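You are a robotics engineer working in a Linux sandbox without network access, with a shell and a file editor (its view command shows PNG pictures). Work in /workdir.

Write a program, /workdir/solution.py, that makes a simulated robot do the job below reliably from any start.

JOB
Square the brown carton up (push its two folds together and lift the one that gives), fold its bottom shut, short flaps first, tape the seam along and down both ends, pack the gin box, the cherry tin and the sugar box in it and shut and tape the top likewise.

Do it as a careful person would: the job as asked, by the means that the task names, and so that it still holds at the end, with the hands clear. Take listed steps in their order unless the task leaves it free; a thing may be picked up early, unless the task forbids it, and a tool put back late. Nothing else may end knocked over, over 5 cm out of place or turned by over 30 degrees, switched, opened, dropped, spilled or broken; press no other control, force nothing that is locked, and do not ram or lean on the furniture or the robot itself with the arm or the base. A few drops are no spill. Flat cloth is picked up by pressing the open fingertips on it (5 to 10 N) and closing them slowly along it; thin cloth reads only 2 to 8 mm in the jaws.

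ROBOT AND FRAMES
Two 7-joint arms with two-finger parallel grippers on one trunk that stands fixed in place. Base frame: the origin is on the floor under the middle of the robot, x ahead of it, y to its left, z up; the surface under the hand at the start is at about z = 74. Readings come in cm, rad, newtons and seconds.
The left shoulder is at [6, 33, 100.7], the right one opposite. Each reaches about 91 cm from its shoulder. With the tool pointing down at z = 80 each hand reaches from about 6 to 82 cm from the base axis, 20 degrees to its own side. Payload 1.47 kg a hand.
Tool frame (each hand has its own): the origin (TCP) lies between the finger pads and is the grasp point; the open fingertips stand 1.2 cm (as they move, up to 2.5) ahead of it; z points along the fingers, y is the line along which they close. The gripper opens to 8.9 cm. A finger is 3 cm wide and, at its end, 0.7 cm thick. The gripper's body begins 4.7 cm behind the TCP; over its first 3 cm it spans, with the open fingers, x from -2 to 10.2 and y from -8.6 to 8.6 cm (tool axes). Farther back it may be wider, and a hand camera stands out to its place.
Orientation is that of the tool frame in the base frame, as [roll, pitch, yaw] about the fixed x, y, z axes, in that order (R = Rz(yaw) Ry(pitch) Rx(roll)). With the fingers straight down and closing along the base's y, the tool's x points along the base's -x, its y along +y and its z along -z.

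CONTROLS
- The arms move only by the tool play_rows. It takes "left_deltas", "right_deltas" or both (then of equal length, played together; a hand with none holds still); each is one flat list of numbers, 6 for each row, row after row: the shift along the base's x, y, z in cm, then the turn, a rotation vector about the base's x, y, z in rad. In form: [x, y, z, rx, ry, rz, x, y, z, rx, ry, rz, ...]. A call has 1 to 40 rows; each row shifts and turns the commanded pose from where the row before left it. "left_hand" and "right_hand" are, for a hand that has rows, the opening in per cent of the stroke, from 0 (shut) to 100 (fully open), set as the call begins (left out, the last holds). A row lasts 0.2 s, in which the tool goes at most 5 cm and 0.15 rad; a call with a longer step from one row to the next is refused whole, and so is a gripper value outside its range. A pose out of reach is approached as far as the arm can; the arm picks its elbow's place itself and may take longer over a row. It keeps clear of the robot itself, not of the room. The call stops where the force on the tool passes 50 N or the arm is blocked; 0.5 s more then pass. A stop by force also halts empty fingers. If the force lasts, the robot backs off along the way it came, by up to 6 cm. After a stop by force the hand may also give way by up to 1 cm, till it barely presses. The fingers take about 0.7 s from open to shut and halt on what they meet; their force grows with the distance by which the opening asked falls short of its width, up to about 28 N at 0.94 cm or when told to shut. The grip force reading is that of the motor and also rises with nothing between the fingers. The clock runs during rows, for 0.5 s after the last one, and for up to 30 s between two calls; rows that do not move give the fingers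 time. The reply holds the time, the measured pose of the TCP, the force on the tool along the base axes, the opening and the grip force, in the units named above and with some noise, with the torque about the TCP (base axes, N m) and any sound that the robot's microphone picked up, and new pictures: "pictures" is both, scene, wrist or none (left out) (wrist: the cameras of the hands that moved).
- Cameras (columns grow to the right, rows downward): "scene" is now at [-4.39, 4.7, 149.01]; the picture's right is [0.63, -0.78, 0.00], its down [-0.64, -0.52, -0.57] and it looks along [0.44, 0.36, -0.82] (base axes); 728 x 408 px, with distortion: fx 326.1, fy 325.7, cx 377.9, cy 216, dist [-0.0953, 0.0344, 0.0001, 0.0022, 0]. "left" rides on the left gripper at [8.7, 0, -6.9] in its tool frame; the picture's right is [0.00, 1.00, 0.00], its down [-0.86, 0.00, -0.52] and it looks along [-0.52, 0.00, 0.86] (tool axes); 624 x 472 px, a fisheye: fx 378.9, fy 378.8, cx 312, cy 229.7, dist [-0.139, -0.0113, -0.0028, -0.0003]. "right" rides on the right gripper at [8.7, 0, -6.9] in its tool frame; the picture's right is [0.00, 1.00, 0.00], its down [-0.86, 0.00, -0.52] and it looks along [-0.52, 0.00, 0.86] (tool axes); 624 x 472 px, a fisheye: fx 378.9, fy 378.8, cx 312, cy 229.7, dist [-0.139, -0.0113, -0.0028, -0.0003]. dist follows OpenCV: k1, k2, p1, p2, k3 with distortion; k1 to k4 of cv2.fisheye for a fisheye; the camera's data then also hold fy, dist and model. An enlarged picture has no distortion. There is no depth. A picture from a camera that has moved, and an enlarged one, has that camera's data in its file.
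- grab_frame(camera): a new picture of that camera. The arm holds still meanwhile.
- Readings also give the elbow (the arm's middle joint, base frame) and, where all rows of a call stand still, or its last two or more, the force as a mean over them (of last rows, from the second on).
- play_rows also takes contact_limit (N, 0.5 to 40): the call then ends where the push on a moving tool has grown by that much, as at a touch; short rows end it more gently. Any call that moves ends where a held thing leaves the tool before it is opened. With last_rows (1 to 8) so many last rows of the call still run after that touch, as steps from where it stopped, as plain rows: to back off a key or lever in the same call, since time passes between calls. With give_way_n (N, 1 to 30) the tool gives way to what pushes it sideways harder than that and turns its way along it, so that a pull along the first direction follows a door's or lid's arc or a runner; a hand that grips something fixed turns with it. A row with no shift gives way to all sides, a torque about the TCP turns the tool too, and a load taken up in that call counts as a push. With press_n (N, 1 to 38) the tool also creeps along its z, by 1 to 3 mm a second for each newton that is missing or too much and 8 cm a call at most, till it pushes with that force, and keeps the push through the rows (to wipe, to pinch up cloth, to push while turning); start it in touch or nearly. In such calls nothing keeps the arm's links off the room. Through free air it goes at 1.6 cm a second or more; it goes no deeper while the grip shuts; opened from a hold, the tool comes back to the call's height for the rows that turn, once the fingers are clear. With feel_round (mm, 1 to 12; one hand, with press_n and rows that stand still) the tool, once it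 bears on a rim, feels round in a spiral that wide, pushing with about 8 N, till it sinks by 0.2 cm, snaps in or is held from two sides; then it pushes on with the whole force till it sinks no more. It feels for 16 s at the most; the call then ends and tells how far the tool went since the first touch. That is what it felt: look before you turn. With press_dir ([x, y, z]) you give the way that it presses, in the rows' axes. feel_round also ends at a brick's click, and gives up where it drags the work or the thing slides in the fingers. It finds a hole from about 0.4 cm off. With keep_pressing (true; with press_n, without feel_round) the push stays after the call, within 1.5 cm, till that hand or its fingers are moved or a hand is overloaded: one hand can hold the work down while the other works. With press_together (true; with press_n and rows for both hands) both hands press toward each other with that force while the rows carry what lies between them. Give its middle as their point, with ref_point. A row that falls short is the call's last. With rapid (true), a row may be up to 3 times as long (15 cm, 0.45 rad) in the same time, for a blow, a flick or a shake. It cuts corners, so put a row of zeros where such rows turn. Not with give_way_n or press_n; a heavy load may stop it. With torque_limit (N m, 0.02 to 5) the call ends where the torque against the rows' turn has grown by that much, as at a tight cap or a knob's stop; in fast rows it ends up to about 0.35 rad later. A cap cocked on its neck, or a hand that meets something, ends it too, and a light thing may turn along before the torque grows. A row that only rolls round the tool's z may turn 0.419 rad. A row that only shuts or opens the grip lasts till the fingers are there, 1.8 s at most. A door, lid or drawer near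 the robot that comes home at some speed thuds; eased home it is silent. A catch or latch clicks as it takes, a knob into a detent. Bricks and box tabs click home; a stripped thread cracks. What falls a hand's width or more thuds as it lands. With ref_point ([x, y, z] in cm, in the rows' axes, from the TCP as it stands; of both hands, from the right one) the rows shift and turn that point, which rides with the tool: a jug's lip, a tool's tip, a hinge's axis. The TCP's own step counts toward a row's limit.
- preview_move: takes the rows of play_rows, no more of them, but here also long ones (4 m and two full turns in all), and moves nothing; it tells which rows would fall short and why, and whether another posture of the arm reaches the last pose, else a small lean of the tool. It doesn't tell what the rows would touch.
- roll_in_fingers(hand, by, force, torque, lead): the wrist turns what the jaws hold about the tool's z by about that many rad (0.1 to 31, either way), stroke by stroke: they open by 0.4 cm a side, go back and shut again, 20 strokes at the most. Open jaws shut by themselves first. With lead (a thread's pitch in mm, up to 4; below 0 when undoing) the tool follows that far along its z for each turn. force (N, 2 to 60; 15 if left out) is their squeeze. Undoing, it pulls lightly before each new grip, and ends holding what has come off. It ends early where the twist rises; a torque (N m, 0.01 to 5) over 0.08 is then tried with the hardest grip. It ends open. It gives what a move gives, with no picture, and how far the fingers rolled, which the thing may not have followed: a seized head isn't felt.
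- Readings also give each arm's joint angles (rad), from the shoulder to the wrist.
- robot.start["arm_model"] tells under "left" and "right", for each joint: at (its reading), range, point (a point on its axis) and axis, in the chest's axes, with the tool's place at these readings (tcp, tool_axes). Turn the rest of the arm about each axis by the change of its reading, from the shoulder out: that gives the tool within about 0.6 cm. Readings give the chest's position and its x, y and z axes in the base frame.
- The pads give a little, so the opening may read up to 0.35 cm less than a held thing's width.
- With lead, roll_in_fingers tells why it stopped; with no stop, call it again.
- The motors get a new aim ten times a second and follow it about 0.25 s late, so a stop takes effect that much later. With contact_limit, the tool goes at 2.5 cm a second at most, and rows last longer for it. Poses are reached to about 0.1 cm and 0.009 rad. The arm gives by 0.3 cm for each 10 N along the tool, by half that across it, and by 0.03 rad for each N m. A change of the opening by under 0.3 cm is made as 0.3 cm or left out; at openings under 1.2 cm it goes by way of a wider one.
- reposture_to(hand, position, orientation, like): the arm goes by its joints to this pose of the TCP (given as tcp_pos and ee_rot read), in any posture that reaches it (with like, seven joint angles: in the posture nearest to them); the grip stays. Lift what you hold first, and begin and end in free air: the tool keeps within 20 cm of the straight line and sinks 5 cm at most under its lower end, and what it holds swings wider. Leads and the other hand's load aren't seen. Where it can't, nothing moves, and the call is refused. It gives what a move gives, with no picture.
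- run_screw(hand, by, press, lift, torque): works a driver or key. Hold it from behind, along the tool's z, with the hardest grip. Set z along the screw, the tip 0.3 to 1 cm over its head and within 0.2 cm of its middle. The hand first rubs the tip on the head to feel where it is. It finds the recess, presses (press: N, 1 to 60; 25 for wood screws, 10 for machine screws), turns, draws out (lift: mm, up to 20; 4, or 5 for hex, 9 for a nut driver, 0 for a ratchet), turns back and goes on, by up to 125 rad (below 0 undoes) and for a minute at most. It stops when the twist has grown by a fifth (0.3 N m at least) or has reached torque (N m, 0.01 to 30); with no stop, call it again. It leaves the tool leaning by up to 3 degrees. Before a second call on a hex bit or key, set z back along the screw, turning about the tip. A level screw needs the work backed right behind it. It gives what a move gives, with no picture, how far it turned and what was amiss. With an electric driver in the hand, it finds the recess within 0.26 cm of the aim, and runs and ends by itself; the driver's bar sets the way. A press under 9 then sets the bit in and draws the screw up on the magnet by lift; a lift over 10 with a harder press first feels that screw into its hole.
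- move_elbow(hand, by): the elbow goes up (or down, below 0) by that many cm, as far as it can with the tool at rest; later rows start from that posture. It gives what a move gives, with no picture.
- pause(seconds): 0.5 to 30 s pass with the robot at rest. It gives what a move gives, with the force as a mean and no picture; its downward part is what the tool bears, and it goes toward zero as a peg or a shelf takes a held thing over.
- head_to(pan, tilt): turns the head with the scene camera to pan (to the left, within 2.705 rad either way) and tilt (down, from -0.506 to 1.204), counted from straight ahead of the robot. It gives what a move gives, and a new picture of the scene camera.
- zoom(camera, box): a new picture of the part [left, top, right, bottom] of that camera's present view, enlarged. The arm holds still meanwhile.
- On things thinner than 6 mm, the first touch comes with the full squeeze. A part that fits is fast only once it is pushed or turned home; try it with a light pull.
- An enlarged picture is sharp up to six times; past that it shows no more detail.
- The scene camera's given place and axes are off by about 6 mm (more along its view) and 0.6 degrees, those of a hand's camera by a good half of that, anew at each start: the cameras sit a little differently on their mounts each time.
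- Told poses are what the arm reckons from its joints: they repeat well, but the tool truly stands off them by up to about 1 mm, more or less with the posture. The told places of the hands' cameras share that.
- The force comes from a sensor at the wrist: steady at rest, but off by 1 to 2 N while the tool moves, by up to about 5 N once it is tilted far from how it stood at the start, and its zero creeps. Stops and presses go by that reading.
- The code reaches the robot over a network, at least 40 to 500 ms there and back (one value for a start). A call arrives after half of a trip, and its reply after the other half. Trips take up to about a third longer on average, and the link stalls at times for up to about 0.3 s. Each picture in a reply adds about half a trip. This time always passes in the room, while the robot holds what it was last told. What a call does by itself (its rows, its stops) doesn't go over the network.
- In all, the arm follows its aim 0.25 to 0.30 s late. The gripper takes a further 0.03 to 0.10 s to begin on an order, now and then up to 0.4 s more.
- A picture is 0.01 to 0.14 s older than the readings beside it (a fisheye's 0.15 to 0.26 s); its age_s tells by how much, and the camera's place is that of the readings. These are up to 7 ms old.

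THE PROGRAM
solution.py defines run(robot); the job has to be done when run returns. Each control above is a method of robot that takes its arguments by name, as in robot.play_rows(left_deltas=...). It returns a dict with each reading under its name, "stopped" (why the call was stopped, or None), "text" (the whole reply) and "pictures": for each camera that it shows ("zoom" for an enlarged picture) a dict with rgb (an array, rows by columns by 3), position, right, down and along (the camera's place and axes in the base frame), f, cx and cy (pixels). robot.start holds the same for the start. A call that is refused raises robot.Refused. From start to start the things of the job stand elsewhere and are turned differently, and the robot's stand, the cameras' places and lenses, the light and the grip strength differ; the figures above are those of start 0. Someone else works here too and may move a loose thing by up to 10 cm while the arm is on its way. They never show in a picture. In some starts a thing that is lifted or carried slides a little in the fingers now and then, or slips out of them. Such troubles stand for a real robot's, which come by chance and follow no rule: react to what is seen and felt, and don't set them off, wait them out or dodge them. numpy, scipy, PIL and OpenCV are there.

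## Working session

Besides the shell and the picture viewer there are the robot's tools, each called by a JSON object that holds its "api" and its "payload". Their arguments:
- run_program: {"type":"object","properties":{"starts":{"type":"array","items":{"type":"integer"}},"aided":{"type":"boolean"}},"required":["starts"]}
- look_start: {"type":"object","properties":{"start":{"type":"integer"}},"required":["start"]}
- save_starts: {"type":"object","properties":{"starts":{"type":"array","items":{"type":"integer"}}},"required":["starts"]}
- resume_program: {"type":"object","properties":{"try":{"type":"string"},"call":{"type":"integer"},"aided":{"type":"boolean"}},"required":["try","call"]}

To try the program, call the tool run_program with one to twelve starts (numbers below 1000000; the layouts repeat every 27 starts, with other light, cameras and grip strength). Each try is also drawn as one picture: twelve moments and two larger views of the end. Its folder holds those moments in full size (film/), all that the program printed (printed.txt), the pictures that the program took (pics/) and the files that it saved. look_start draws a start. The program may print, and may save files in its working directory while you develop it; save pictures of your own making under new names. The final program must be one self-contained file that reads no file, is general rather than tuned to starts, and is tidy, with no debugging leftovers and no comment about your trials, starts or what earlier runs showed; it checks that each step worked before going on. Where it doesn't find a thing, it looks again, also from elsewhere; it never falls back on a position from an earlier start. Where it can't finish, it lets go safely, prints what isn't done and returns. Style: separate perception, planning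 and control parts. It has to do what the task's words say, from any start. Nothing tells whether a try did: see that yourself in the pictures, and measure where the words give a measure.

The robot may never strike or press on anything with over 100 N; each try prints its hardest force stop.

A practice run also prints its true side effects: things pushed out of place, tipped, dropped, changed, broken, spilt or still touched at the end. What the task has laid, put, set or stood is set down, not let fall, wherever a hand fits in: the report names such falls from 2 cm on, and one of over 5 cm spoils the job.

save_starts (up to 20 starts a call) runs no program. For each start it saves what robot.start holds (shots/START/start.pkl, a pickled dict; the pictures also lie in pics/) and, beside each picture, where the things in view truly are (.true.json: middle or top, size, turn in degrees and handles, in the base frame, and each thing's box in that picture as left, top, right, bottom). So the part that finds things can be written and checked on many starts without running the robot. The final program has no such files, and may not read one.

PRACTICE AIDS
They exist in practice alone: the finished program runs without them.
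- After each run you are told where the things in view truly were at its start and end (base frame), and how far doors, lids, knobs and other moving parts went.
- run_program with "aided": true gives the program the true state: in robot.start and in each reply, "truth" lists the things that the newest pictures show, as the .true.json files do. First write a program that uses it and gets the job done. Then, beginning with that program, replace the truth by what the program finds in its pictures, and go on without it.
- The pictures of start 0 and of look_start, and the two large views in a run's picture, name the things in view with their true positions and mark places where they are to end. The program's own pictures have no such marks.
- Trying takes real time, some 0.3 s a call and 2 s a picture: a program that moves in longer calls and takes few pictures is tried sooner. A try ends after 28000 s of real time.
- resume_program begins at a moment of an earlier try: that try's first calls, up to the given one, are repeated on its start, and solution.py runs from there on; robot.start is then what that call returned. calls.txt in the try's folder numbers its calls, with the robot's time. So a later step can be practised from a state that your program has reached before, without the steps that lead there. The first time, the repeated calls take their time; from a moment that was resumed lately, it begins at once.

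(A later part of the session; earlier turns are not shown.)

```bash
cd /workdir; ls runs | tail -8; wc -l src/*.py; cat dev/exp_hang.py
```

```text
075_start15
075_start17
075_start18
075_start2
076_start15
076_start17
076_start18
076_start2
   126 src/dbg.py
    28 src/final.py
    94 src/p0_base.py
   462 src/p1_see.py
   211 src/p2_arm.py
   533 src/p3_plan.py
   259 src/p4_control.py
   792 src/p5_job.py
    16 src/p6_run.py
  2521 total
def EXP(job):
    job.park(); hands=job.hands; home=job.gun_home; job.shape=Carton(LENGTHWISE,FOLDED,OPEN); job.spot=job.taping_place()
    print('== flip'); job.hoist_gun(UPTURNED); job.lay_gun_out(); job.park(); snap(job)
    print('== rescue'); job.achieve(job.return_gun); snap(job)
    print('== same side'); job.hoist_gun(RIGHT_SIDE_UP); job.lay_gun_out()
```

```bash
cd /workdir; for s in 15 18 2 17; do echo == $s; tail -25 runs/076_start$s/log.txt | cut -c1-220; done
```

```text
== 15
  repo 32 right [ 2.4  -0.68 -1.66  1.21 -0.7   1.8  -2.59] -> [ 1.16 -0.21 -0.69  1.24 -0.39  1.7  -1.2 ] off 0.01 max 1.39 dt 4.6 clear 8.8 []
  repo 33 right [ 1.16 -0.21 -0.69  1.24 -0.39  1.7  -1.2 ] -> [-0.06  0.26  0.23  1.28 -0.07  1.59  0.18] off 0.03 max 1.38 dt 2.7 clear 7.1 []
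lay out (54.8 -26.3 -1.0) -20.81 [ 0.11 -0.24  0.  ]
  gun ([54.9, -27.9, 99.3], 178.0, 65, [[58.8, -26.4, 107.8]])
slanted t 86.3 | l [23.02, 31.98, 116.0] F[0.0, 0.3, 0.1] w8.88 | r [77.62, -26.57, 106.37] F[0.0, 0.5, -4.0] w2.2
[ 0.05  0.12 -0.04]
  gun ([80.0, -28.2, 92.8], 3.0, 97, [[78.8, -26.6, 102.1]])
STOP stopped in row 17 (right hand): the force on the tool changed by as much as was asked; the commanded pose now lies on the row's line, as far along as the tool got
at t 91.0 | l [23.02, 31.98, 116.0] F[0.1, 0.2, 0.2] w8.88 | r [77.63, -26.65, 102.88] F[0.2, 0.2, -1.3] w2.2
stood t 91.0 | l [23.02, 31.98, 116.0] F[0.1, 0.2, 0.2] w8.88 | r [77.63, -26.65, 102.88] F[0.2, 0.2, -1.3] w2.2
STOP stopped in row 6 (right hand): the force on the tool changed by as much as was asked; the commanded pose now lies on the row's line, as far along as the tool got
at t 95.8 | l [23.02, 31.98, 116.0] F[0.3, 0.0, -0.1] w8.88 | r [69.35, -26.43, 102.32] F[-0.2, 0.1, -0.1] w2.2
Traceback (most recent call last):
  File "solution.py", line 2482, in EXP
    print('== flip'); job.hoist_gun(UPTURNED); job.lay_gun_out(); job.park(); snap(job)
                                               ~~~~~~~~~~~~~~~^^
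  File "solution.py", line 2022, in lay_gun_out
    hands.ease(plan['lay'], 15)
    ~~~~~~~~~~^^^^^^^^^^^^^^^^^
  File "solution.py", line 1424, in ease
    raise Trouble('something is in the way of a hand')
<run_path>.Trouble: something is in the way of a hand

FAILED exp
END after 0 survey call 39 real 128
== 18
choose [7.6]
  repo 32 right [ 0.99 -0.31 -0.23  1.91 -0.07  1.54 -2.04] -> [ 1.4  -0.12 -0.83  1.69 -0.1   1.54  0.89] off 0.01 max 2.94 dt 5.0 clear 5.1 []
lay out (38.1 -9.1 -18.5) -36.49 [-0.12 -0.38  0.01]
  gun ([38.0, -11.0, 100.0], 162.0, 54, [[43.8, -11.1, 107.6]])
slanted t 74.5 | l [23.02, 31.99, 116.03] F[-0.1, 0.1, -0.1] w8.88 | r [59.42, -16.19, 106.12] F[0.3, 0.3, -4.3] w2.18
[ 0.09  0.17 -0.01]
  gun ([62.4, -19.0, 92.4], -18.0, 101, [[61.2, -16.8, 101.6]])
STOP stopped in row 14 (right hand): the force on the tool changed by as much as was asked; the commanded pose now lies on the row's line, as far along as the tool got
at t 78.1 | l [23.01, 31.98, 116.03] F[-0.1, -0.1, -0.2] w8.88 | r [59.37, -16.26, 103.02] F[0.1, 0.2, -2.3] w2.18
stood t 78.1 | l [23.01, 31.98, 116.03] F[-0.1, -0.1, -0.2] w8.88 | r [59.37, -16.26, 103.02] F[0.1, 0.2, -2.3] w2.18
STOP stopped in row 4 (right hand): the force on the tool changed by as much as was asked; the commanded pose now lies on the row's line, as far along as the tool got
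at t 81.7 | l [23.01, 31.99, 116.03] F[-0.2, 0.1, -0.2] w8.88 | r [54.04, -14.15, 103.16] F[-0.2, 0.8, -1.2] w2.18
Traceback (most recent call last):
  File "solution.py", line 2482, in EXP
    print('== flip'); job.hoist_gun(UPTURNED); job.lay_gun_out(); job.park(); snap(job)
                                               ~~~~~~~~~~~~~~~^^
  File "solution.py", line 2022, in lay_gun_out
    hands.ease(plan['lay'], 15)
    ~~~~~~~~~~^^^^^^^^^^^^^^^^^
  File "solution.py", line 1424, in ease
    raise Trouble('something is in the way of a hand')
<run_path>.Trouble: something is in the way of a hand

FAILED exp
END after 0 survey call 38 real 115
== 2
choose [7.49]
  repo 32 right [ 1.75 -0.68 -1.12  1.71 -0.62  1.74 -2.62] -> [0.09 0.26 0.01 1.28 0.   1.6  0.  ] off 0.01 max 2.63 dt 5.2 clear 17.3 []
lay out (52.3 -28.5 5.7) -24.39 [ 0.18 -0.26  0.02]
  gun ([54.5, -30.0, 99.1], -176.0, 63, [[58.5, -27.9, 107.5]])
slanted t 86.6 | l [23.02, 32.01, 116.03] F[-0.2, 0.0, 0.2] w8.88 | r [74.93, -26.29, 106.19] F[-0.1, -0.1, -3.4] w2.21
[0.11 0.22 0.04]
  gun ([78.1, -27.7, 92.4], 8.0, 99, [[76.4, -26.2, 101.7]])
STOP stopped in row 15 (right hand): the force on the tool changed by as much as was asked; the commanded pose now lies on the row's line, as far along as the tool got
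at t 91.1 | l [23.02, 32.01, 116.03] F[-0.3, -0.2, 0.2] w8.88 | r [74.98, -26.29, 103.13] F[0.0, 0.0, -2.1] w2.21
stood t 91.1 | l [23.02, 32.01, 116.03] F[-0.3, -0.2, 0.2] w8.88 | r [74.98, -26.29, 103.13] F[0.0, 0.0, -2.1] w2.21
STOP stopped in row 6 (right hand): the force on the tool changed by as much as was asked; the commanded pose now lies on the row's line, as far along as the tool got
at t 95.9 | l [23.02, 32.01, 116.03] F[0.1, 0.1, 0.4] w8.88 | r [66.64, -27.09, 102.56] F[0.1, 0.4, -1.0] w2.21
Traceback (most recent call last):
  File "solution.py", line 2482, in EXP
    print('== flip'); job.hoist_gun(UPTURNED); job.lay_gun_out(); job.park(); snap(job)
                                               ~~~~~~~~~~~~~~~^^
  File "solution.py", line 2022, in lay_gun_out
    hands.ease(plan['lay'], 15)
    ~~~~~~~~~~^^^^^^^^^^^^^^^^^
  File "solution.py", line 1424, in ease
    raise Trouble('something is in the way of a hand')
<run_path>.Trouble: something is in the way of a hand

FAILED exp
END after 0 survey call 38 real 124
== 17
  gun ([59.5, -20.2, 76.9], 3.0, 0, [[50.2, -22.5, 76.9]])
  repo 73 right [ 0.5  -0.3  -0.26  2.67 -0.36  0.41  0.49] -> [-0.53  0.28  1.03  2.61  0.88 -0.62 -0.65] off 0.01 max 1.29 dt 3.0 clear 7.9 []
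sight tape gun (49.6 -22.6 3.6) (50.6 -22.6 3.7) 0.89 0.03
  gun ([59.5, -20.2, 76.9], 3.0, 0, [[50.2, -22.5, 76.9]])
== same side
choose [5.34]
hoist (50.6 -22.6 3.7)
  repo 77 right [-0.53  0.28  1.03  2.61  0.88 -0.61 -0.65] -> [ 0.43 -0.47 -0.15  2.58 -0.29  0.61  0.42] off 0.01 max 1.23 dt 2.9 clear 6.9 []
hoisted t 190.9 | l [23.0, 32.01, 116.0] F[-0.1, 0.0, 0.5] w8.88 | r [47.38, -22.86, 112.0] F[0.4, 0.3, -4.4] w2.21
  gun ([50.2, -21.0, 98.0], 1.0, 77, [[48.3, -22.8, 107.1]])
choose [5.17]
  repo 84 right [ 0.45 -0.16 -0.18  1.78 -0.03  1.53  0.2 ] -> [ 0.22  0.2  -0.02  1.36  0.    1.58  0.15] off 0.00 max 0.42 dt 1.7 clear 13.8 []
lay out (49.6 -22.6 3.6) 16.22 [-0.12  0.18  0.01]
  gun ([60.4, -20.3, 97.9], 1.0, 77, [[58.4, -22.1, 107.1]])
slanted t 197.0 | l [23.0, 32.01, 115.99] F[-0.3, -0.1, 0.5] w8.88 | r [68.58, -21.32, 106.11] F[0.1, 0.3, -4.2] w2.21
[-0.16  0.33 -0.01]
  gun ([75.7, -19.2, 93.7], 3.0, 60, [[71.1, -21.2, 101.8]])
STOP stopped in row 19 (right hand): the force on the tool changed by as much as was asked; the commanded pose now lies on the row's line, as far along as the tool got
at t 201.6 | l [22.99, 32.02, 116.0] F[-0.3, 0.0, 0.5] w8.88 | r [68.59, -21.36, 101.87] F[-0.3, 0.6, -2.0] w2.21
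stood t 201.6 | l [22.99, 32.02, 116.0] F[-0.3, 0.0, 0.5] w8.88 | r [68.59, -21.36, 101.87] F[-0.3, 0.6, -2.0] w2.21
lying t 216.0 | l [22.99, 32.02, 116.0] F[-0.2, -0.1, 0.4] w8.88 | r [47.4, -22.73, 80.35] F[0.2, 0.0, -0.2] w2.21
  gun ([60.6, -20.3, 77.8], 3.0, 4, [[51.3, -22.5, 78.5]])
laid t 217.5 | l [22.98, 32.02, 116.0] F[0.0, -0.1, 0.4] w8.88 | r [47.22, -22.72, 78.57] F[-0.6, -0.4, 4.9] w2.21
  gun ([60.4, -20.3, 76.9], 3.0, 0, [[51.1, -22.5, 76.9]])
END after 0 survey call 95 real 331
```

```bash
cd /workdir; cat src/p0_base.py src/p4_control.py
```

```text
"""Make up a flat carton, tape its bottom, pack three goods in it, and tape its top.

Parts: geometry, perception (pictures to poses), planning (poses and arm postures),
control (moves and touches) and the job's steps. Lengths in cm, forces in N, base frame.
"""
import re
from contextlib import suppress
from dataclasses import dataclass
from functools import partial
from itertools import cycle

import cv2
import numpy as np
from scipy import ndimage, optimize
from scipy.spatial.transform import Rotation

# ================================================================ geometry

X, Y, Z = np.eye(3)
HANDS = ('left', 'right')
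TABLE = 74.0


class Trouble(Exception):
    """A step cannot be carried out, or did not work."""


class Refusal(Trouble):
    """The robot has refused a call, and nothing has moved."""


def unit(v):
    v = np.asarray(v, float)
    return v / np.linalg.norm(v)


def cos(degrees):
    return np.cos(np.radians(degrees))


def sin(degrees):
    return np.sin(np.radians(degrees))


def turn(axis, degrees):
    return Rotation.from_rotvec(unit(axis) * np.radians(degrees)).as_matrix()


def rotvec(matrix):
    return Rotation.from_matrix(matrix).as_rotvec()


def heading(degrees):
    return np.array([cos(degrees), sin(degrees), 0.0])


def bearing(v):
    return float(np.degrees(np.arctan2(v[1], v[0])))


def wrap(degrees, period=360.0):
    return (degrees + period / 2) % period - period / 2


def at_height(p, z):
    return np.array([p[0], p[1], z])


def frame(z, x):
    """Tool axes with the fingers along z and the camera's side toward x."""
    z = unit(z)
    x = unit(np.asarray(x, float) - z * np.dot(x, z))
    return np.column_stack([x, np.cross(z, x), z])


def shifted(pose, by):
    return pose[0] + by, pose[1]


def backed(pose, by):
    """The pose drawn back along its fingers."""
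    return shifted(pose, -pose[1][:, 2] * by)


def between(a, b, share):
    spin = Rotation.from_rotvec(rotvec(b[1] @ a[1].T) * share).as_matrix()
    return a[0] + (b[0] - a[0]) * share, spin @ a[1]


def gap(a, b):
    """Distance (cm) and angle (rad) between two poses."""
    return np.linalg.norm(b[0] - a[0]), np.linalg.norm(rotvec(b[1] @ a[1].T))


# ================================================================ control

class Hands:
    """Moves the two hands and keeps track of the poses that they are told to hold."""

    def __init__(self, robot):
        self.robot, self.reply = robot, robot.start
        self.arms = {hand: Arm(robot.start, hand) for hand in HANDS}
        self.aim = {hand: self.pose(hand) for hand in HANDS}
        self.room = Room(front=20.0, left=max(45.0, self.pose('left')[0][1] + 10.5), leaflet=Spot(62, 15, 0))
        self.held, self.shut, self.sounds = dict.fromkeys(HANDS), dict.fromkeys(HANDS, False), ''

    def pose(self, hand):
        return (np.array(self.reply[hand + '_tcp_pos'], float),
                Rotation.from_euler('xyz', self.reply[hand + '_ee_rot']).as_matrix())

    def force(self, hand):
        return np.array(self.reply[hand + '_wrist_force'], float)

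    def torque(self, hand):
        return np.array(self.reply[hand + '_ft_torque'], float)

    def forces(self):
        return {hand: self.force(hand) for hand in HANDS}

    def squeeze(self, across, zero):
        """The lesser of the forces with which the two hands push toward each other."""
        return min((self.force(hand) - zero[hand]) @ across * SIDES[hand] for hand in HANDS)

    def width(self, hand):
        return self.reply[hand + '_gripper_width']

    def joints(self, hand):
        return np.array(self.reply[hand + '_joint angles'], float)

    def balls(self, hands=HANDS, wider=1.0):
        """Balls that hold the arms as they stand."""
        groups = [group for hand in hands for group in self.arms[hand].balls(self.joints(hand)[None])]
        centres, radii = zip(*groups)
        return Balls(np.concatenate(centres, 1)[0], np.hstack(radii) + wider)

    def note(self, hand, name, load=LIGHT_LOAD):
        """Notes what the hand holds from now on."""
        self.held[hand], self.arms[hand].load = name, load

    def load(self, hand):
        return self.arms[hand].load

    def fits(self, hand, name, slack=0.0):
        least, most = GRIPS[name]
        return least - slack < self.width(hand) < most + slack

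    def holds(self, hand):
        """The name of what the hand holds, unless that has slipped out."""
        if self.held[hand] and not self.fits(hand, self.held[hand], 0.4):
            self.note(hand, None)
        return self.held[hand]

    def heard(self, sound):
        """Whether the sound came since this was last asked."""
        sounds, self.sounds = self.sounds, ''
        return sound in sounds

    def call(self, control, **arguments):
        try:
            self.reply = getattr(self.robot, control)(**arguments)
        except self.robot.Refused as refusal:
            raise Refusal(f'a move was refused: {refusal}')
        self.sounds += ' '.join(line for line in self.reply['text'].split('\n') if 'heard' in line)

    def wait(self, seconds):
        self.call('pause', seconds=seconds)

    def rows(self, ways, step, turn_step):
        """Cuts the ways into rows, as many for one hand as for the other; and gives the leg that each row is in."""
        now, rows, legs = dict(self.aim), {hand: [] for hand in ways}, []
        for leg, poses in enumerate(zip(*ways.values())):
            deltas = {hand: np.r_[pose[0] - now[hand][0], rotvec(pose[1] @ now[hand][1].T)]
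                      for hand, pose in zip(ways, poses)}
            count = max(max(np.linalg.norm(d[:3]) / step, np.linalg.norm(d[3:]) / turn_step) for d in deltas.values())
            count = max(1, int(np.ceil(count - 1e-6)))
            legs += [leg] * count
            for hand, pose in zip(ways, poses):
                rows[hand] += [deltas[hand] / count] * count
                now[hand] = pose
        return rows, legs

    def move(self, ways, step=3.0, turn_step=0.14, rest=0, grip=None, carrying=False, **options):
        """The hands go through their lists of poses in step. False if a touch ended the move."""
        for hand, way in ways.items():
            if self.arms[hand].would_touch(self.joints(hand), [self.aim[hand]] + way, fixtures(self.room)):
                raise Trouble(f'the {hand} arm has no room for its next move')
        rows, legs = self.rows(ways, step, turn_step)
        rows = {hand: np.array(r + [np.zeros(6)] * rest) for hand, r in rows.items()}
        for hand, width in (grip or {}).items():
            options[hand + '_hand'], self.shut[hand] = float(np.clip(width / STROKE * 100, 0, 100)), width == 0
        for first in range(0, len(legs) + rest, 40):
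            part = {hand + '_deltas': r[first:first + 40].ravel().round(5).tolist() for hand, r in rows.items()}
            self.call('play_rows', **part, **options)
            stopped = self.reply['stopped'] or ('out of reach' if 'commanded pose' in self.reply['text'] else None)
            if not stopped:
                continue
            self.aim = {hand: self.pose(hand) for hand in HANDS}
            log('STOP', self.reply['stopped'] or self.reply['text'][-400:]); show(self, 'at')
            if 'as much as was asked' in stopped:
                return False
            parted = re.search(r'row (\d+) \((\w+) hand\): the held thing left', stopped)
            if not parted or carrying or self.held[parted[2]]:
                raise Trouble(f'a move did not get to its end: {stopped}')
            # The fingers have only parted from card that they were pressing on.
            leg = legs[min(first + int(parted[1]), len(legs)) - 1]
            return self.move({hand: way[leg:] for hand, way in ways.items()}, step, turn_step, rest, **options)
        if any(gap(self.pose(hand), way[-1])[0] > 3.5 for hand, way in ways.items()):
            self.aim = {hand: self.pose(hand) for hand in HANDS}
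            log('SOUND short', self.reply['text'], options); show(self, 'at')
            raise Trouble('a move has ended short')
        self.aim.update({hand: way[-1] for hand, way in ways.items()})
        return True

    def ease(self, ways, limit=8, slack=0.5, **options):
        """Goes slowly, and no further than to something that is in the way; that may lie slack from the end."""
        if not self.move(ways, contact_limit=limit, **options):
            if max(gap(self.aim[hand], way[-1])[0] for hand, way in ways.items()) > slack:
                raise Trouble('something is in the way of a hand')

    def grip(self, hand, width):
        """Opens or shuts the fingers where they are; gives the opening that they reach."""
        self.move({hand: [self.aim[hand]]}, grip={hand: width}, rest=4)
        return self.width(hand)

    def take(self, hand, name, load=LIGHT_LOAD):
        """Shuts the fingers on the named thing; opens them again if it is not between them."""
        opening = self.width(hand)
        self.note(hand, name, load)
        self.grip(hand, 0)
        if not self.fits(hand, name):
            log('missed with', self.width(hand))
            self.release(hand, opening)
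            raise Trouble(f'the {name} is not between the fingers')

    def release(self, hand, width):
        self.grip(hand, width)
        self.note(hand, None)

    def press(self, hands, way, force, reach, zero=None):
        """Steps along the way till each hand pushes with the force; gives how far each went."""
        zero, gone = zero or self.forces(), dict.fromkeys(hands, 0.0)
        while True:
            missing = {hand: force + (self.force(hand) - zero[hand]) @ way for hand in hands}
            steps = {hand: min(lack / 28, 0.3) if lack > 1.5 else 0.0 for hand, lack in missing.items()}
            if not any(steps.values()):
                return gone
            gone = {hand: gone[hand] + steps[hand] for hand in hands}
            if max(gone.values()) > reach:
                raise Trouble('there was nothing to press on')
            self.move({hand: [shifted(self.aim[hand], way * steps[hand])] for hand in hands})

    def drag(self, ways, force):
        """Presses down with the force and goes along the level ways."""
        zero = self.forces()
        for poses in zip(*ways.values()):
            self.press(ways, -Z, force, 2.0, zero)
            self.move({hand: [(at_height(place, self.aim[hand][0][2]), tool)]
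                       for hand, (place, tool) in zip(ways, poses)}, step=1.2)
            show(self, 'drag')

    def margin(self, ways):
        """The least free room (cm) that the arms have on the ways, each in its best posture."""
        return min(self.arms[hand].best_posture(way, self.room)[0] for hand, way in ways.items())

    def in_reach(self, hand, way):
        """Whether the robot says that the arm, as it stands, gets along the way in straight lines."""
        rows = self.rows({hand: way}, np.inf, np.inf)[0][hand]
        return 'every row is in reach' in self.robot.preview_move(**{hand + '_deltas': np.ravel(rows).tolist()})['text']

    def can_follow(self, hand, way):
        """Whether the arm, as it stands, can follow the way with room to spare."""
        margin = self.arms[hand].follow(self.joints(hand)[None], [self.aim[hand]] + way, self.room)[0][0]
        return margin > -0.5 and self.in_reach(hand, way)

    def reposture(self, hand, pose, **options):
        self.call('reposture_to', hand=hand, position=pose[0].tolist(),
                  orientation=Rotation.from_matrix(pose[1]).as_euler('xyz').tolist(), **options)
        self.aim[hand] = self.pose(hand)
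        if self.reply['stopped']:
            raise Trouble(f'a move did not get to its end: {self.reply["stopped"]}')

    def take_posture(self, hand, pose, posture, obstacles):
        """Goes by the joints to the pose, in the posture. If the robot finds no way to that, the hand goes straight
        to the pose; failing that, in a posture of the robot's choice."""
        arm = self.arms[hand]
        try:
            for station in arm.stations(self.joints(hand), posture):
                self.reposture(hand, arm.pose(station), like=station.tolist())
            self.reposture(hand, pose, like=posture.tolist())
        except Refusal:
            log('The posture was refused', hand, self.joints(hand), posture)
            straight = not arm.would_touch(self.joints(hand), [self.aim[hand], pose], fixtures(self.room) + obstacles)
            if straight and self.in_reach(hand, [pose]):
                self.move({hand: [pose]}, turn_step=0.1)
            else:
                log('The robot chooses')
                self.reposture(hand, pose)

    def swing(self, hand, way, obstacles):
        """Goes by the joints to the way's first pose, in a posture from which the whole way can be followed."""
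        obstacles = obstacles + [self.balls([other for other in HANDS if other != hand], -2)]
        route = plan_route(self.arms[hand], self.aim[hand], self.joints(hand), way, self.room, obstacles, STOPS[hand])
        for swing in route:
            swung(hand, swing.margin, swing.posture, len(route))
            if swing.margin < -3:
                raise Trouble(f'the {hand} arm has no posture for its next move')
            if gap(swing.start, self.aim[hand])[0] > 0.3:
                self.move({hand: [swing.start]}, step=4)
            self.take_posture(hand, swing.end, swing.posture, obstacles)
        if gap(self.aim[hand], way[0])[0] > 0.3:
            self.move({hand: way[:1]}, step=4)


class Roller:
    """Rolls the tape gun along marks with their forces, and learns from these how far off the roller is."""

    def __init__(self, hands, weights):
        self.hands, self.error = hands, np.zeros(3)
        self.weights = weights    # (the gun's axes, the force read in free air) for two leans

    def force(self, axes):
        (first, first_force), (last, last_force) = self.weights
        share = (axes[2, 1] - first[2, 1]) / (last[2, 1] - first[2, 1])
        return self.hands.force('right') - first_force - (last_force - first_force) * share

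    def run(self, marks, rest=0):
        self.hands.move(dict(right=[mark.pressing(self.error) for mark in marks]), step=0.8, turn_step=0.06, rest=rest)
        rolled(self, marks[-1])

    def feel(self, marks):
        """Stops at each mark till the roller presses as it should. False if it never did at one of them."""
        return all([any(self.adjust(mark) for _ in range(8)) for mark in marks])

    def adjust(self, mark):
        self.run([mark], rest=3)
        force = self.force(mark.axes)
        lack = mark.force - force @ mark.normal
        on_edge = abs(force @ np.cross(mark.normal, mark.axes[:, 2])) > 3
        off = 0.4 if on_edge else -0.7 * lack * (mark.normal @ gun_give(mark.axes) @ mark.normal)
        self.error = np.clip(self.error + mark.normal * off, -1.8, 1.8)
        return not on_edge and -0.4 * mark.force < lack < 0.15 * mark.force

    def climb(self, marks):
        """Goes up round an edge; there the direction of the force tells how high the roller is."""
        for mark in marks:
            for _ in range(4):
                self.run([mark], rest=3)
                force = self.force(mark.axes)
                too_high = ROLLER_RADIUS * (unit(force) - mark.normal)[2] if np.linalg.norm(force) > 2.5 else 0.4
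                self.error[2] -= 0.7 * too_high
                if abs(too_high) < 0.25:
                    break
```

```bash
cd /workdir; sed -n 1,400p src/p5_job.py
```

```text
# ================================================================ the job

TRIES = 7    # for each step


class Job:
    """The steps of the job. Each can be begun anew after a Trouble."""

    def __init__(self, robot):
        self.hands, self.eyes = Hands(robot), Eyes(robot)
        self.shape, self.spot = FLAT, None    # the carton
        self.seen_clearly = None              # its spot as last seen with the arms out of the way
        self.things = {}                      # where the goods and the tape gun lie, or were taken from
        self.seen_twice = None                # the spot of one of them that a second search has borne out
        self.packed, self.mirror = [], None   # the goods in the carton, and which way round their pattern lies
        self.gun_home = None                  # where the tape gun has to go back to
        self.gun_misses = 0                   # how often in a row the hand has failed to take hold of it

    @property
    def room(self):
        return self.hands.room

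    # ---- getting about

    def obstacles(self):
        """What an arm has to stay out of when it swings: the low things on the table, and the carton."""
        out = [Bulk(Spot(self.room.front + 45, 0, 0), (50, 200), 6)]
        if self.spot is not None:
            size = np.abs(self.shape.points).max(0)
            out.append(Bulk(self.spot, size[:2], size[2]))
        return out

    def swing(self, hand, way):
        self.hands.swing(hand, way, self.obstacles())

    def park(self, *hands):
        for hand in hands or HANDS:
            if gap(self.hands.aim[hand], PARK[hand])[0] > 2 and self.hands.holds(hand) != GUN:
                self.swing(hand, [PARK[hand]])

    def choose(self, plan, choices, enough=3):
        """The first choice whose plan leaves the arms enough room, or else the one that leaves most."""
        margins = []
        for choice in choices:
            margins.append(self.hands.margin(ways_of(plan(choice))))
            if margins[-1] > enough:
                break
        log('choose', np.array(margins))
        return choices[int(np.argmax(margins))]

    def approach(self, plan, choices):
        """Brings the hands to the start of the best plan(choice), for where the carton is then; gives the choice."""
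        for _ in range(3):
            choice = self.choose(plan, choices)
            ways = ways_of(plan(choice))
            for hand in HANDS:
                if hand not in ways:
                    self.park(hand)
            for hand, way in ways.items():
                self.swing(hand, way)
            expected = self.spot
            self.find_carton()
            start = {hand: way[:1] for hand, way in ways_of(plan(choice)).items()}
            off = max(gap(self.hands.aim[hand], way[0])[0] for hand, way in start.items())
            if off < 4 and abs(self.spot.yaw - expected.yaw) < 10:
                if off > 0.6:
                    self.hands.move(start)
                return choice
        raise Trouble('the carton does not stay in its place')

    def withdraw(self):
        """Lets go of the carton and takes the hands clear of it."""
        hands = self.hands
        top = TABLE + max(bulk.top for bulk in self.obstacles())
        for hand in HANDS:
            if not hands.holds(hand) and hands.shut[hand]:
                hands.grip(hand, hands.width(hand) + 2)
        hands.move({hand: [relieved(hands.aim[hand], hands.force(hand))] for hand in HANDS})
        with suppress(Trouble):
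            hands.ease({hand: [lifted(hands.aim[hand], top + REACHES[hands.holds(hand)])] for hand in HANDS}, 20)
        self.park()

    def let_go(self):
        """Sets down whatever the hands hold and takes them away."""
        for action in (self.withdraw, self.put_good_back, self.put_gun_back, self.park):
            try:
                action()
            except Trouble as trouble:
                print(f'While letting go: {trouble}.')

    # ---- looking

    def look(self, candidates, reach=11, swing=30):
        """How well each (shape, spot) fits, near that spot, to what the head camera sees."""
        points = np.vstack([spot.world(shape.points) for shape, spot in candidates])
        size, middle = np.ptp(points, axis=0), (points.min(0) + points.max(0)) / 2
        view = self.eyes.head(block(size + (2 * reach, 2 * reach, 0), middle))
        return [fit(view, shape, spot, reach, swing, self.hands.balls()) for shape, spot in candidates]

    def look_at_table(self):
        return self.eyes.head(block((66, 100, 6), (self.room.front + 23, self.room.left - 43, TABLE + 3)))

    def find_carton(self):
        """Looks where the carton is. With the arms in the picture, that may only show that it is still there."""
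        [match] = self.look([(self.shape, self.spot)])
        check(self, match)
        doubtful = match.hidden > 0.2 or self.spot is self.seen_clearly
        if doubtful and match.kept > 0.85 and (match.hidden > 0.2 or match.spot.distance(self.spot) < 2):
            return
        if doubtful or match.quality < 0.75:
            self.stand_back()
        else:
            self.spot = match.spot

    def stand_back(self):
        """Takes the hands away, for a clear look at the carton."""
        self.park()
        for reach, swing, needed in ((11, 30, 0.75), (20, 80, 0.6)):
            [match] = self.look([(self.shape, self.spot)], reach, swing)
            check(self, match)
            if match.quality > needed:
                self.spot = self.seen_clearly = match.spot
                return
        self.eyes.turn_head()
        raise Trouble('the carton is not to be seen in the shape that it should have')

    def identify(self, candidates):
        """Takes the carton to have that one of the (shape, spot) candidates which explains the picture best."""
        matches = self.look(candidates)
        best = int(np.argmax([match.weight() for match in matches]))
        log('identify', best, matches[best].spot, np.array([m.quality for m in matches]), np.array([m.cover / matches[best].cover for m in matches]))
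        self.shape, near = candidates[best]
        self.spot = matches[best].spot if matches[best].quality > 0.75 else near

    def confirm(self, after, target):
        """Makes sure that the carton has taken on the shape after, near the target."""
        self.identify([(after, target), (self.shape, self.spot)])
        if self.shape is not after:
            raise Trouble('the carton has stayed as it was')

    def look_round(self):
        """Takes note of things that have been moved."""
        view = self.look_at_table()
        for name, spot in self.things.items():
            match = fit(view, SHAPES[name], spot, 12, 45)
            if match.quality > 0.8 and match.spot.distance(spot) > 1:
                log('MOVED', name, spot, match.spot, match.quality)
                self.things[name] = match.spot

    def views_for(self, name):
        """Views in which to search for a thing: from the head, then from above the likeliest places."""
        self.park()
        yield self.look_at_table()
        hand = 'right' if name == GUN else 'left'
        for spot in (self.things[name], self.spot):
            self.swing(hand, [look_pose([spot.foot], self.room, -90 * SIDES[hand], self.obstacles())])
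            self.hands.grip(hand, STROKE)
            yield self.eyes.wrist(hand)

    def locate(self, name):
        """Searches for a thing that is not where it was; gives the shape in which it is seen."""
        for view in self.views_for(name):
            match = find_thing(view, name, self.room, 16)
            if name == GUN:
                match = max(match, fit(view, ON_SIDE, match.spot, 4, 20), key=Match.weight)
            log('find', name, match.spot, match.quality, 'upturned' * (match.shape is UPTURNED), 'on side' * (match.shape is ON_SIDE))
            if match.quality - match.hidden > 0.55:
                self.things[name] = match.spot
                return match.shape
        raise Trouble(f'the {name} is not to be seen')

    def sight(self, hand, name):
        """Looks at a thing from the hand that hovers over it. True if it still lies about where it was thought to."""
        expected = self.things[name]
        match = fit(self.eyes.wrist(hand), SHAPES[name], expected, 3, 12)
        log('sight', name, expected, match.spot, match.quality, match.hidden)
        off, trusted = match.spot.distance(expected), expected is self.seen_twice
        self.seen_twice = None
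        if match.quality > (0.7 if name == GUN else 0.3 + 0.1 * off) and match.hidden < 0.3 and off < 3.5:
            self.things[name] = match.spot
            return off < 1.5
        if trusted:
            return True
        shape = self.locate(name)
        if self.things[name].distance(expected) < 0.7:
            self.seen_twice = self.things[name]
        if name == GUN:
            self.set_gun_right(shape)
        return False

    def find_all(self):
        """Finds the table, the flat carton, the goods and the tape gun with the head camera."""
        room = self.hands.room = find_room(self.eyes.head())
        self.eyes.edges = room.front, room.left
        view = self.look_at_table()
        for name in SHAPES:
            match = find_thing(view, name, room)
            if match.quality < 0.55:
                raise Trouble(f'the {name} is not to be seen')
            self.things[name] = match.spot
        near = search(view, FLAT, (room.front - 8, room.back), (room.left - 80, room.left - 10))
        self.spot = fit(view, FLAT, near, 6, 45).spot
        return [('scene', view, name, middle_of(name, spot)) for name, spot in self.things.items()]

    def survey(self):
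        """Finds everything, and sets the cameras right by seeing the same things from several sides."""
        self.park()
        self.eyes.fix = dict.fromkeys(self.eyes.fix, np.zeros(6))
        self.eyes.turn_head()
        sightings, first, depth_errors = self.find_all(), dict(self.things), []
        for hand, names in (('left', GOODS), ('right', [GUN])):
            for camera_side in (90, -90):
                points = [middle_of(name, first[name]) for name in names]
                self.swing(hand, [look_pose(points, self.room, camera_side, self.obstacles())])
                self.hands.grip(hand, STROKE)
                view = self.eyes.wrist(hand)
                for name in names:
                    match = fit(view, SHAPES[name], first[name], 5, 10)
                    if match.quality > 0.8:
                        sightings.append((hand, view, name, middle_of(name, match.spot)))
                        depth_errors += [depth_error(view, match.spot)] if name == GUN else []
            self.park(hand)
        sightings += self.find_all()
        if any(first[name].distance(spot) > 1 for name, spot in self.things.items()):
            raise Trouble('something was moved while the cameras were being set')
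        log('sightings', len(sightings))
        self.eyes.fix = calibrate(sightings, depth_errors)
        self.find_all()
        self.gun_home = self.things[GUN]
        check_all(self)

    # ---- making up the carton

    def slide_flat(self):
        """Slides the flat carton to where the hands have room at its folds."""
        hands = self.hands
        for _ in range(2):
            target = flat_target(self.spot, self.room, bulks(self.things))
            log('flat', self.spot, target)
            if target is self.spot:
                return
            planned_from = self.spot
            pitch = self.approach(lambda pitch: plan_slide(self.spot, target, pitch), (0, 10, 20))
            if self.spot.distance(planned_from) < 2:
                plan = plan_slide(self.spot, target, pitch)
                hands.move(plan['near'], grip=dict(left=0, right=0))
                hands.ease(plan['down'])
                hands.drag(plan['slide'], 6)
                hands.move(plan['up'])
                self.spot = target
                self.find_carton()
            self.look_round()

    def raise_walls(self, pitch):
        hands, plan = self.hands, plan_square(self.shape, self.spot, pitch)
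        hands.move(plan['near'], grip=dict(left=0, right=0))
        hands.ease(plan['down'])
        zero = hands.forces()
        hands.move(plan['push'], step=0.5)
        show(hands, 'push')
        if hands.squeeze(self.spot.across, zero) < 6 * squeezed(self.shape.angle):
            raise Trouble('the folds are not between the hands')
        hands.move(plan['lift'], step=1.0)
        show(hands, 'lift'); truth(hands)
        plan = plan_square(self.shape, self.spot, pitch, hands.press(['right'], -Z, 14, 2.0, zero)['right'])
        show(hands, 'pressed'); truth(hands)
        hands.move(plan['leave'], step=2.0)
        show(hands, 'leave'); truth(hands)
        hands.move(plan['bend'], step=1.0)
        show(hands, 'bend'); truth(hands)
        if (hands.force('right') - zero['right'])[2] < 5:
            raise Trouble('the fold has slipped from the finger')
        hands.wait(6)
        hands.move(plan['back'], step=2)

    def square(self):
        if self.shape is FLAT:
            self.slide_flat()
        planned_from = self.spot
        pitch = self.approach(lambda pitch: plan_square(self.shape, self.spot, pitch), (0, 6, 12, 18))
        if self.spot.distance(planned_from) > 2:
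            raise Trouble('the carton was moved')
        try:
            self.raise_walls(pitch)
            self.confirm(Carton(LYING, OPEN, OPEN), squared_spot(self.shape, self.spot))
        except Trouble:
            self.withdraw()
            self.identify([(shape, self.spot) for shape in [FLAT, *map(Sleeve, range(6, 79, 3))]])
            raise

    def tip(self, after, target):
        """Sets the carton down at the target; tipped a quarter turn forward if after, its shape then, is another."""
        hands = self.hands
        angle, pitches = (0, (0, 12, 24)) if after is self.shape else (90, (60, 70, 50, 42, 34, 26, 78, 18))
        pitch = self.approach(lambda pitch: plan_tip(self.shape, self.spot, target, pitch, angle), pitches)
        plan = plan_tip(self.shape, self.spot, target, pitch, angle)
        hands.ease(plan['down'], grip=dict(left=CLAMP, right=CLAMP))
        zero = hands.forces()
        hands.move(plan['clamp'], step=0.5)
        show(hands, 'clamp')
        if hands.squeeze(self.spot.across, zero) < 4:
            raise Trouble('the carton is not between the hands')
        try:
            hands.move(plan['turn'], step=2, turn_step=0.1, carrying=True)
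            hands.move(plan['lower'], step=0.5)
            show(hands, 'lower')
            if hands.squeeze(target.across, zero) < 3:
                raise Trouble('it has slipped from between the hands')
            hands.move(plan['release'], step=0.6)
            hands.move(plan['up'])
        except Trouble as trouble:
            print(f'While tipping the carton: {trouble}.')
            self.withdraw()
            self.confirm(after, target)
        else:
            self.shape, self.spot = after, target
            self.find_carton()

    def stand_up(self):
        self.look_round()
        self.tip(Carton(CROSSWISE, OPEN, OPEN), folding_target(self.room, bulks(self.things)))

    def bend_flaps(self, plan_for, dwell, flaps):
        """Both hands bend a pair of flaps at once."""
        hands = self.hands
        plan = plan_for(self.approach(plan_for, (0, 5, 10)))
        hands.ease(plan['down'], grip=dict(left=0, right=0))
        zero = hands.forces()
        hands.ease(plan['bend'], 25, step=0.9)
        show(hands, 'bent'); truth(hands)
        if min(hands.force(hand)[2] - zero[hand][2] for hand in HANDS) < 1.5:
            raise Trouble('a flap was missed')
        hands.wait(dwell)
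        hands.move(plan['back'], step=1.5)
        hands.move(plan['up'])
        self.shape = self.shape.with_flaps(flaps)

    def fold_short_flaps(self):
        """Bends them well past level, as far as the goods allow, since they spring back."""
        deepest = 112 if self.packed else 130
        self.bend_flaps(lambda pitch: plan_short_flaps(self.shape, self.spot, pitch, deepest), 4, SHORTS_FOLDED)

    def fold_long_flaps(self):
        self.bend_flaps(lambda pitch: plan_long_flaps(self.shape, self.spot, pitch), 0.5, FOLDED)

    def fold_long_flap(self, hand):
        """Folds one long flap of the full carton; under the first, the other hand holds the short flaps down."""
        hands, first = self.hands, hand == 'right'
        self.stand_back()

        def plan_for(pitch):
            plan = plan_long_flap(self.shape, self.spot, hand, pitch)
            return {**plan, 'pin': ways_of(plan_pin(self.shape, self.spot))} if first else plan
        pitch = self.approach(plan_for, (12, 20, 4))
        pin = plan_pin(self.shape, self.spot)
        if first:
            hands.move(pin['near'], grip=dict(left=STROKE))
            hands.ease(pin['down'], 15)
            show(hands, 'pinned')
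        hands.ease(plan_for(pitch)['down'], grip={hand: 0})
        zero = hands.forces()
        plan = plan_long_flap(self.shape, self.spot, hand, pitch, hands.press([hand], -Z, 11, 1.4)[hand] - 0.2)
        hands.ease(plan['bend'], 16, step=0.8)
        show(hands, 'bent'); truth(hands)
        if hands.force(hand)[2] - zero[hand][2] < 1.5:
            raise Trouble('a flap was missed')
        hands.wait(2)
        hands.move(plan['back'], step=1.5)
        hands.move(plan['up'])
        if first:
            hands.move(pin['up'])
        self.shape = self.shape.with_flaps(ONE_LONG_FOLDED if first else FOLDED)

    def turn(self, stance, target):
        """Turns the carton a quarter round by a long flap, into the stance."""
        hands = self.hands
        if self.shape.stance is not stance:
            self.shape = Carton(stance, self.shape.flaps, self.shape.other_flaps)
            self.spot = Spot(self.spot.x, self.spot.y, self.spot.yaw - 90)
        pitch = self.approach(lambda pitch: plan_turn(self.shape, self.spot, target, pitch), (0, 12, 24))
        plan = plan_turn(self.shape, self.spot, target, pitch)
        hands.grip('right', 4)
        hands.ease(plan['down'])
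        if not 0.15 < hands.grip('right', 0) < 0.8:
            raise Trouble('the flap is not between the fingers')
        self.spot = self.spot.toward(target, 0.5)
        hands.move(plan['turn'], step=1.5, turn_step=0.1, carrying=True)
        show(hands, 'turned')
        hands.grip('right', 3)
        hands.move(plan['up'])
        self.spot = target
        self.find_carton()
        if self.spot.distance(target) > 3 or abs(self.spot.yaw - target.yaw) > 10:
            raise Trouble('the carton has not turned with the hand')

    def taping_place(self):
        self.look_round()
        shut = Carton(LENGTHWISE, SHUT, self.shape.other_flaps)

        def plan_for(spot):
```

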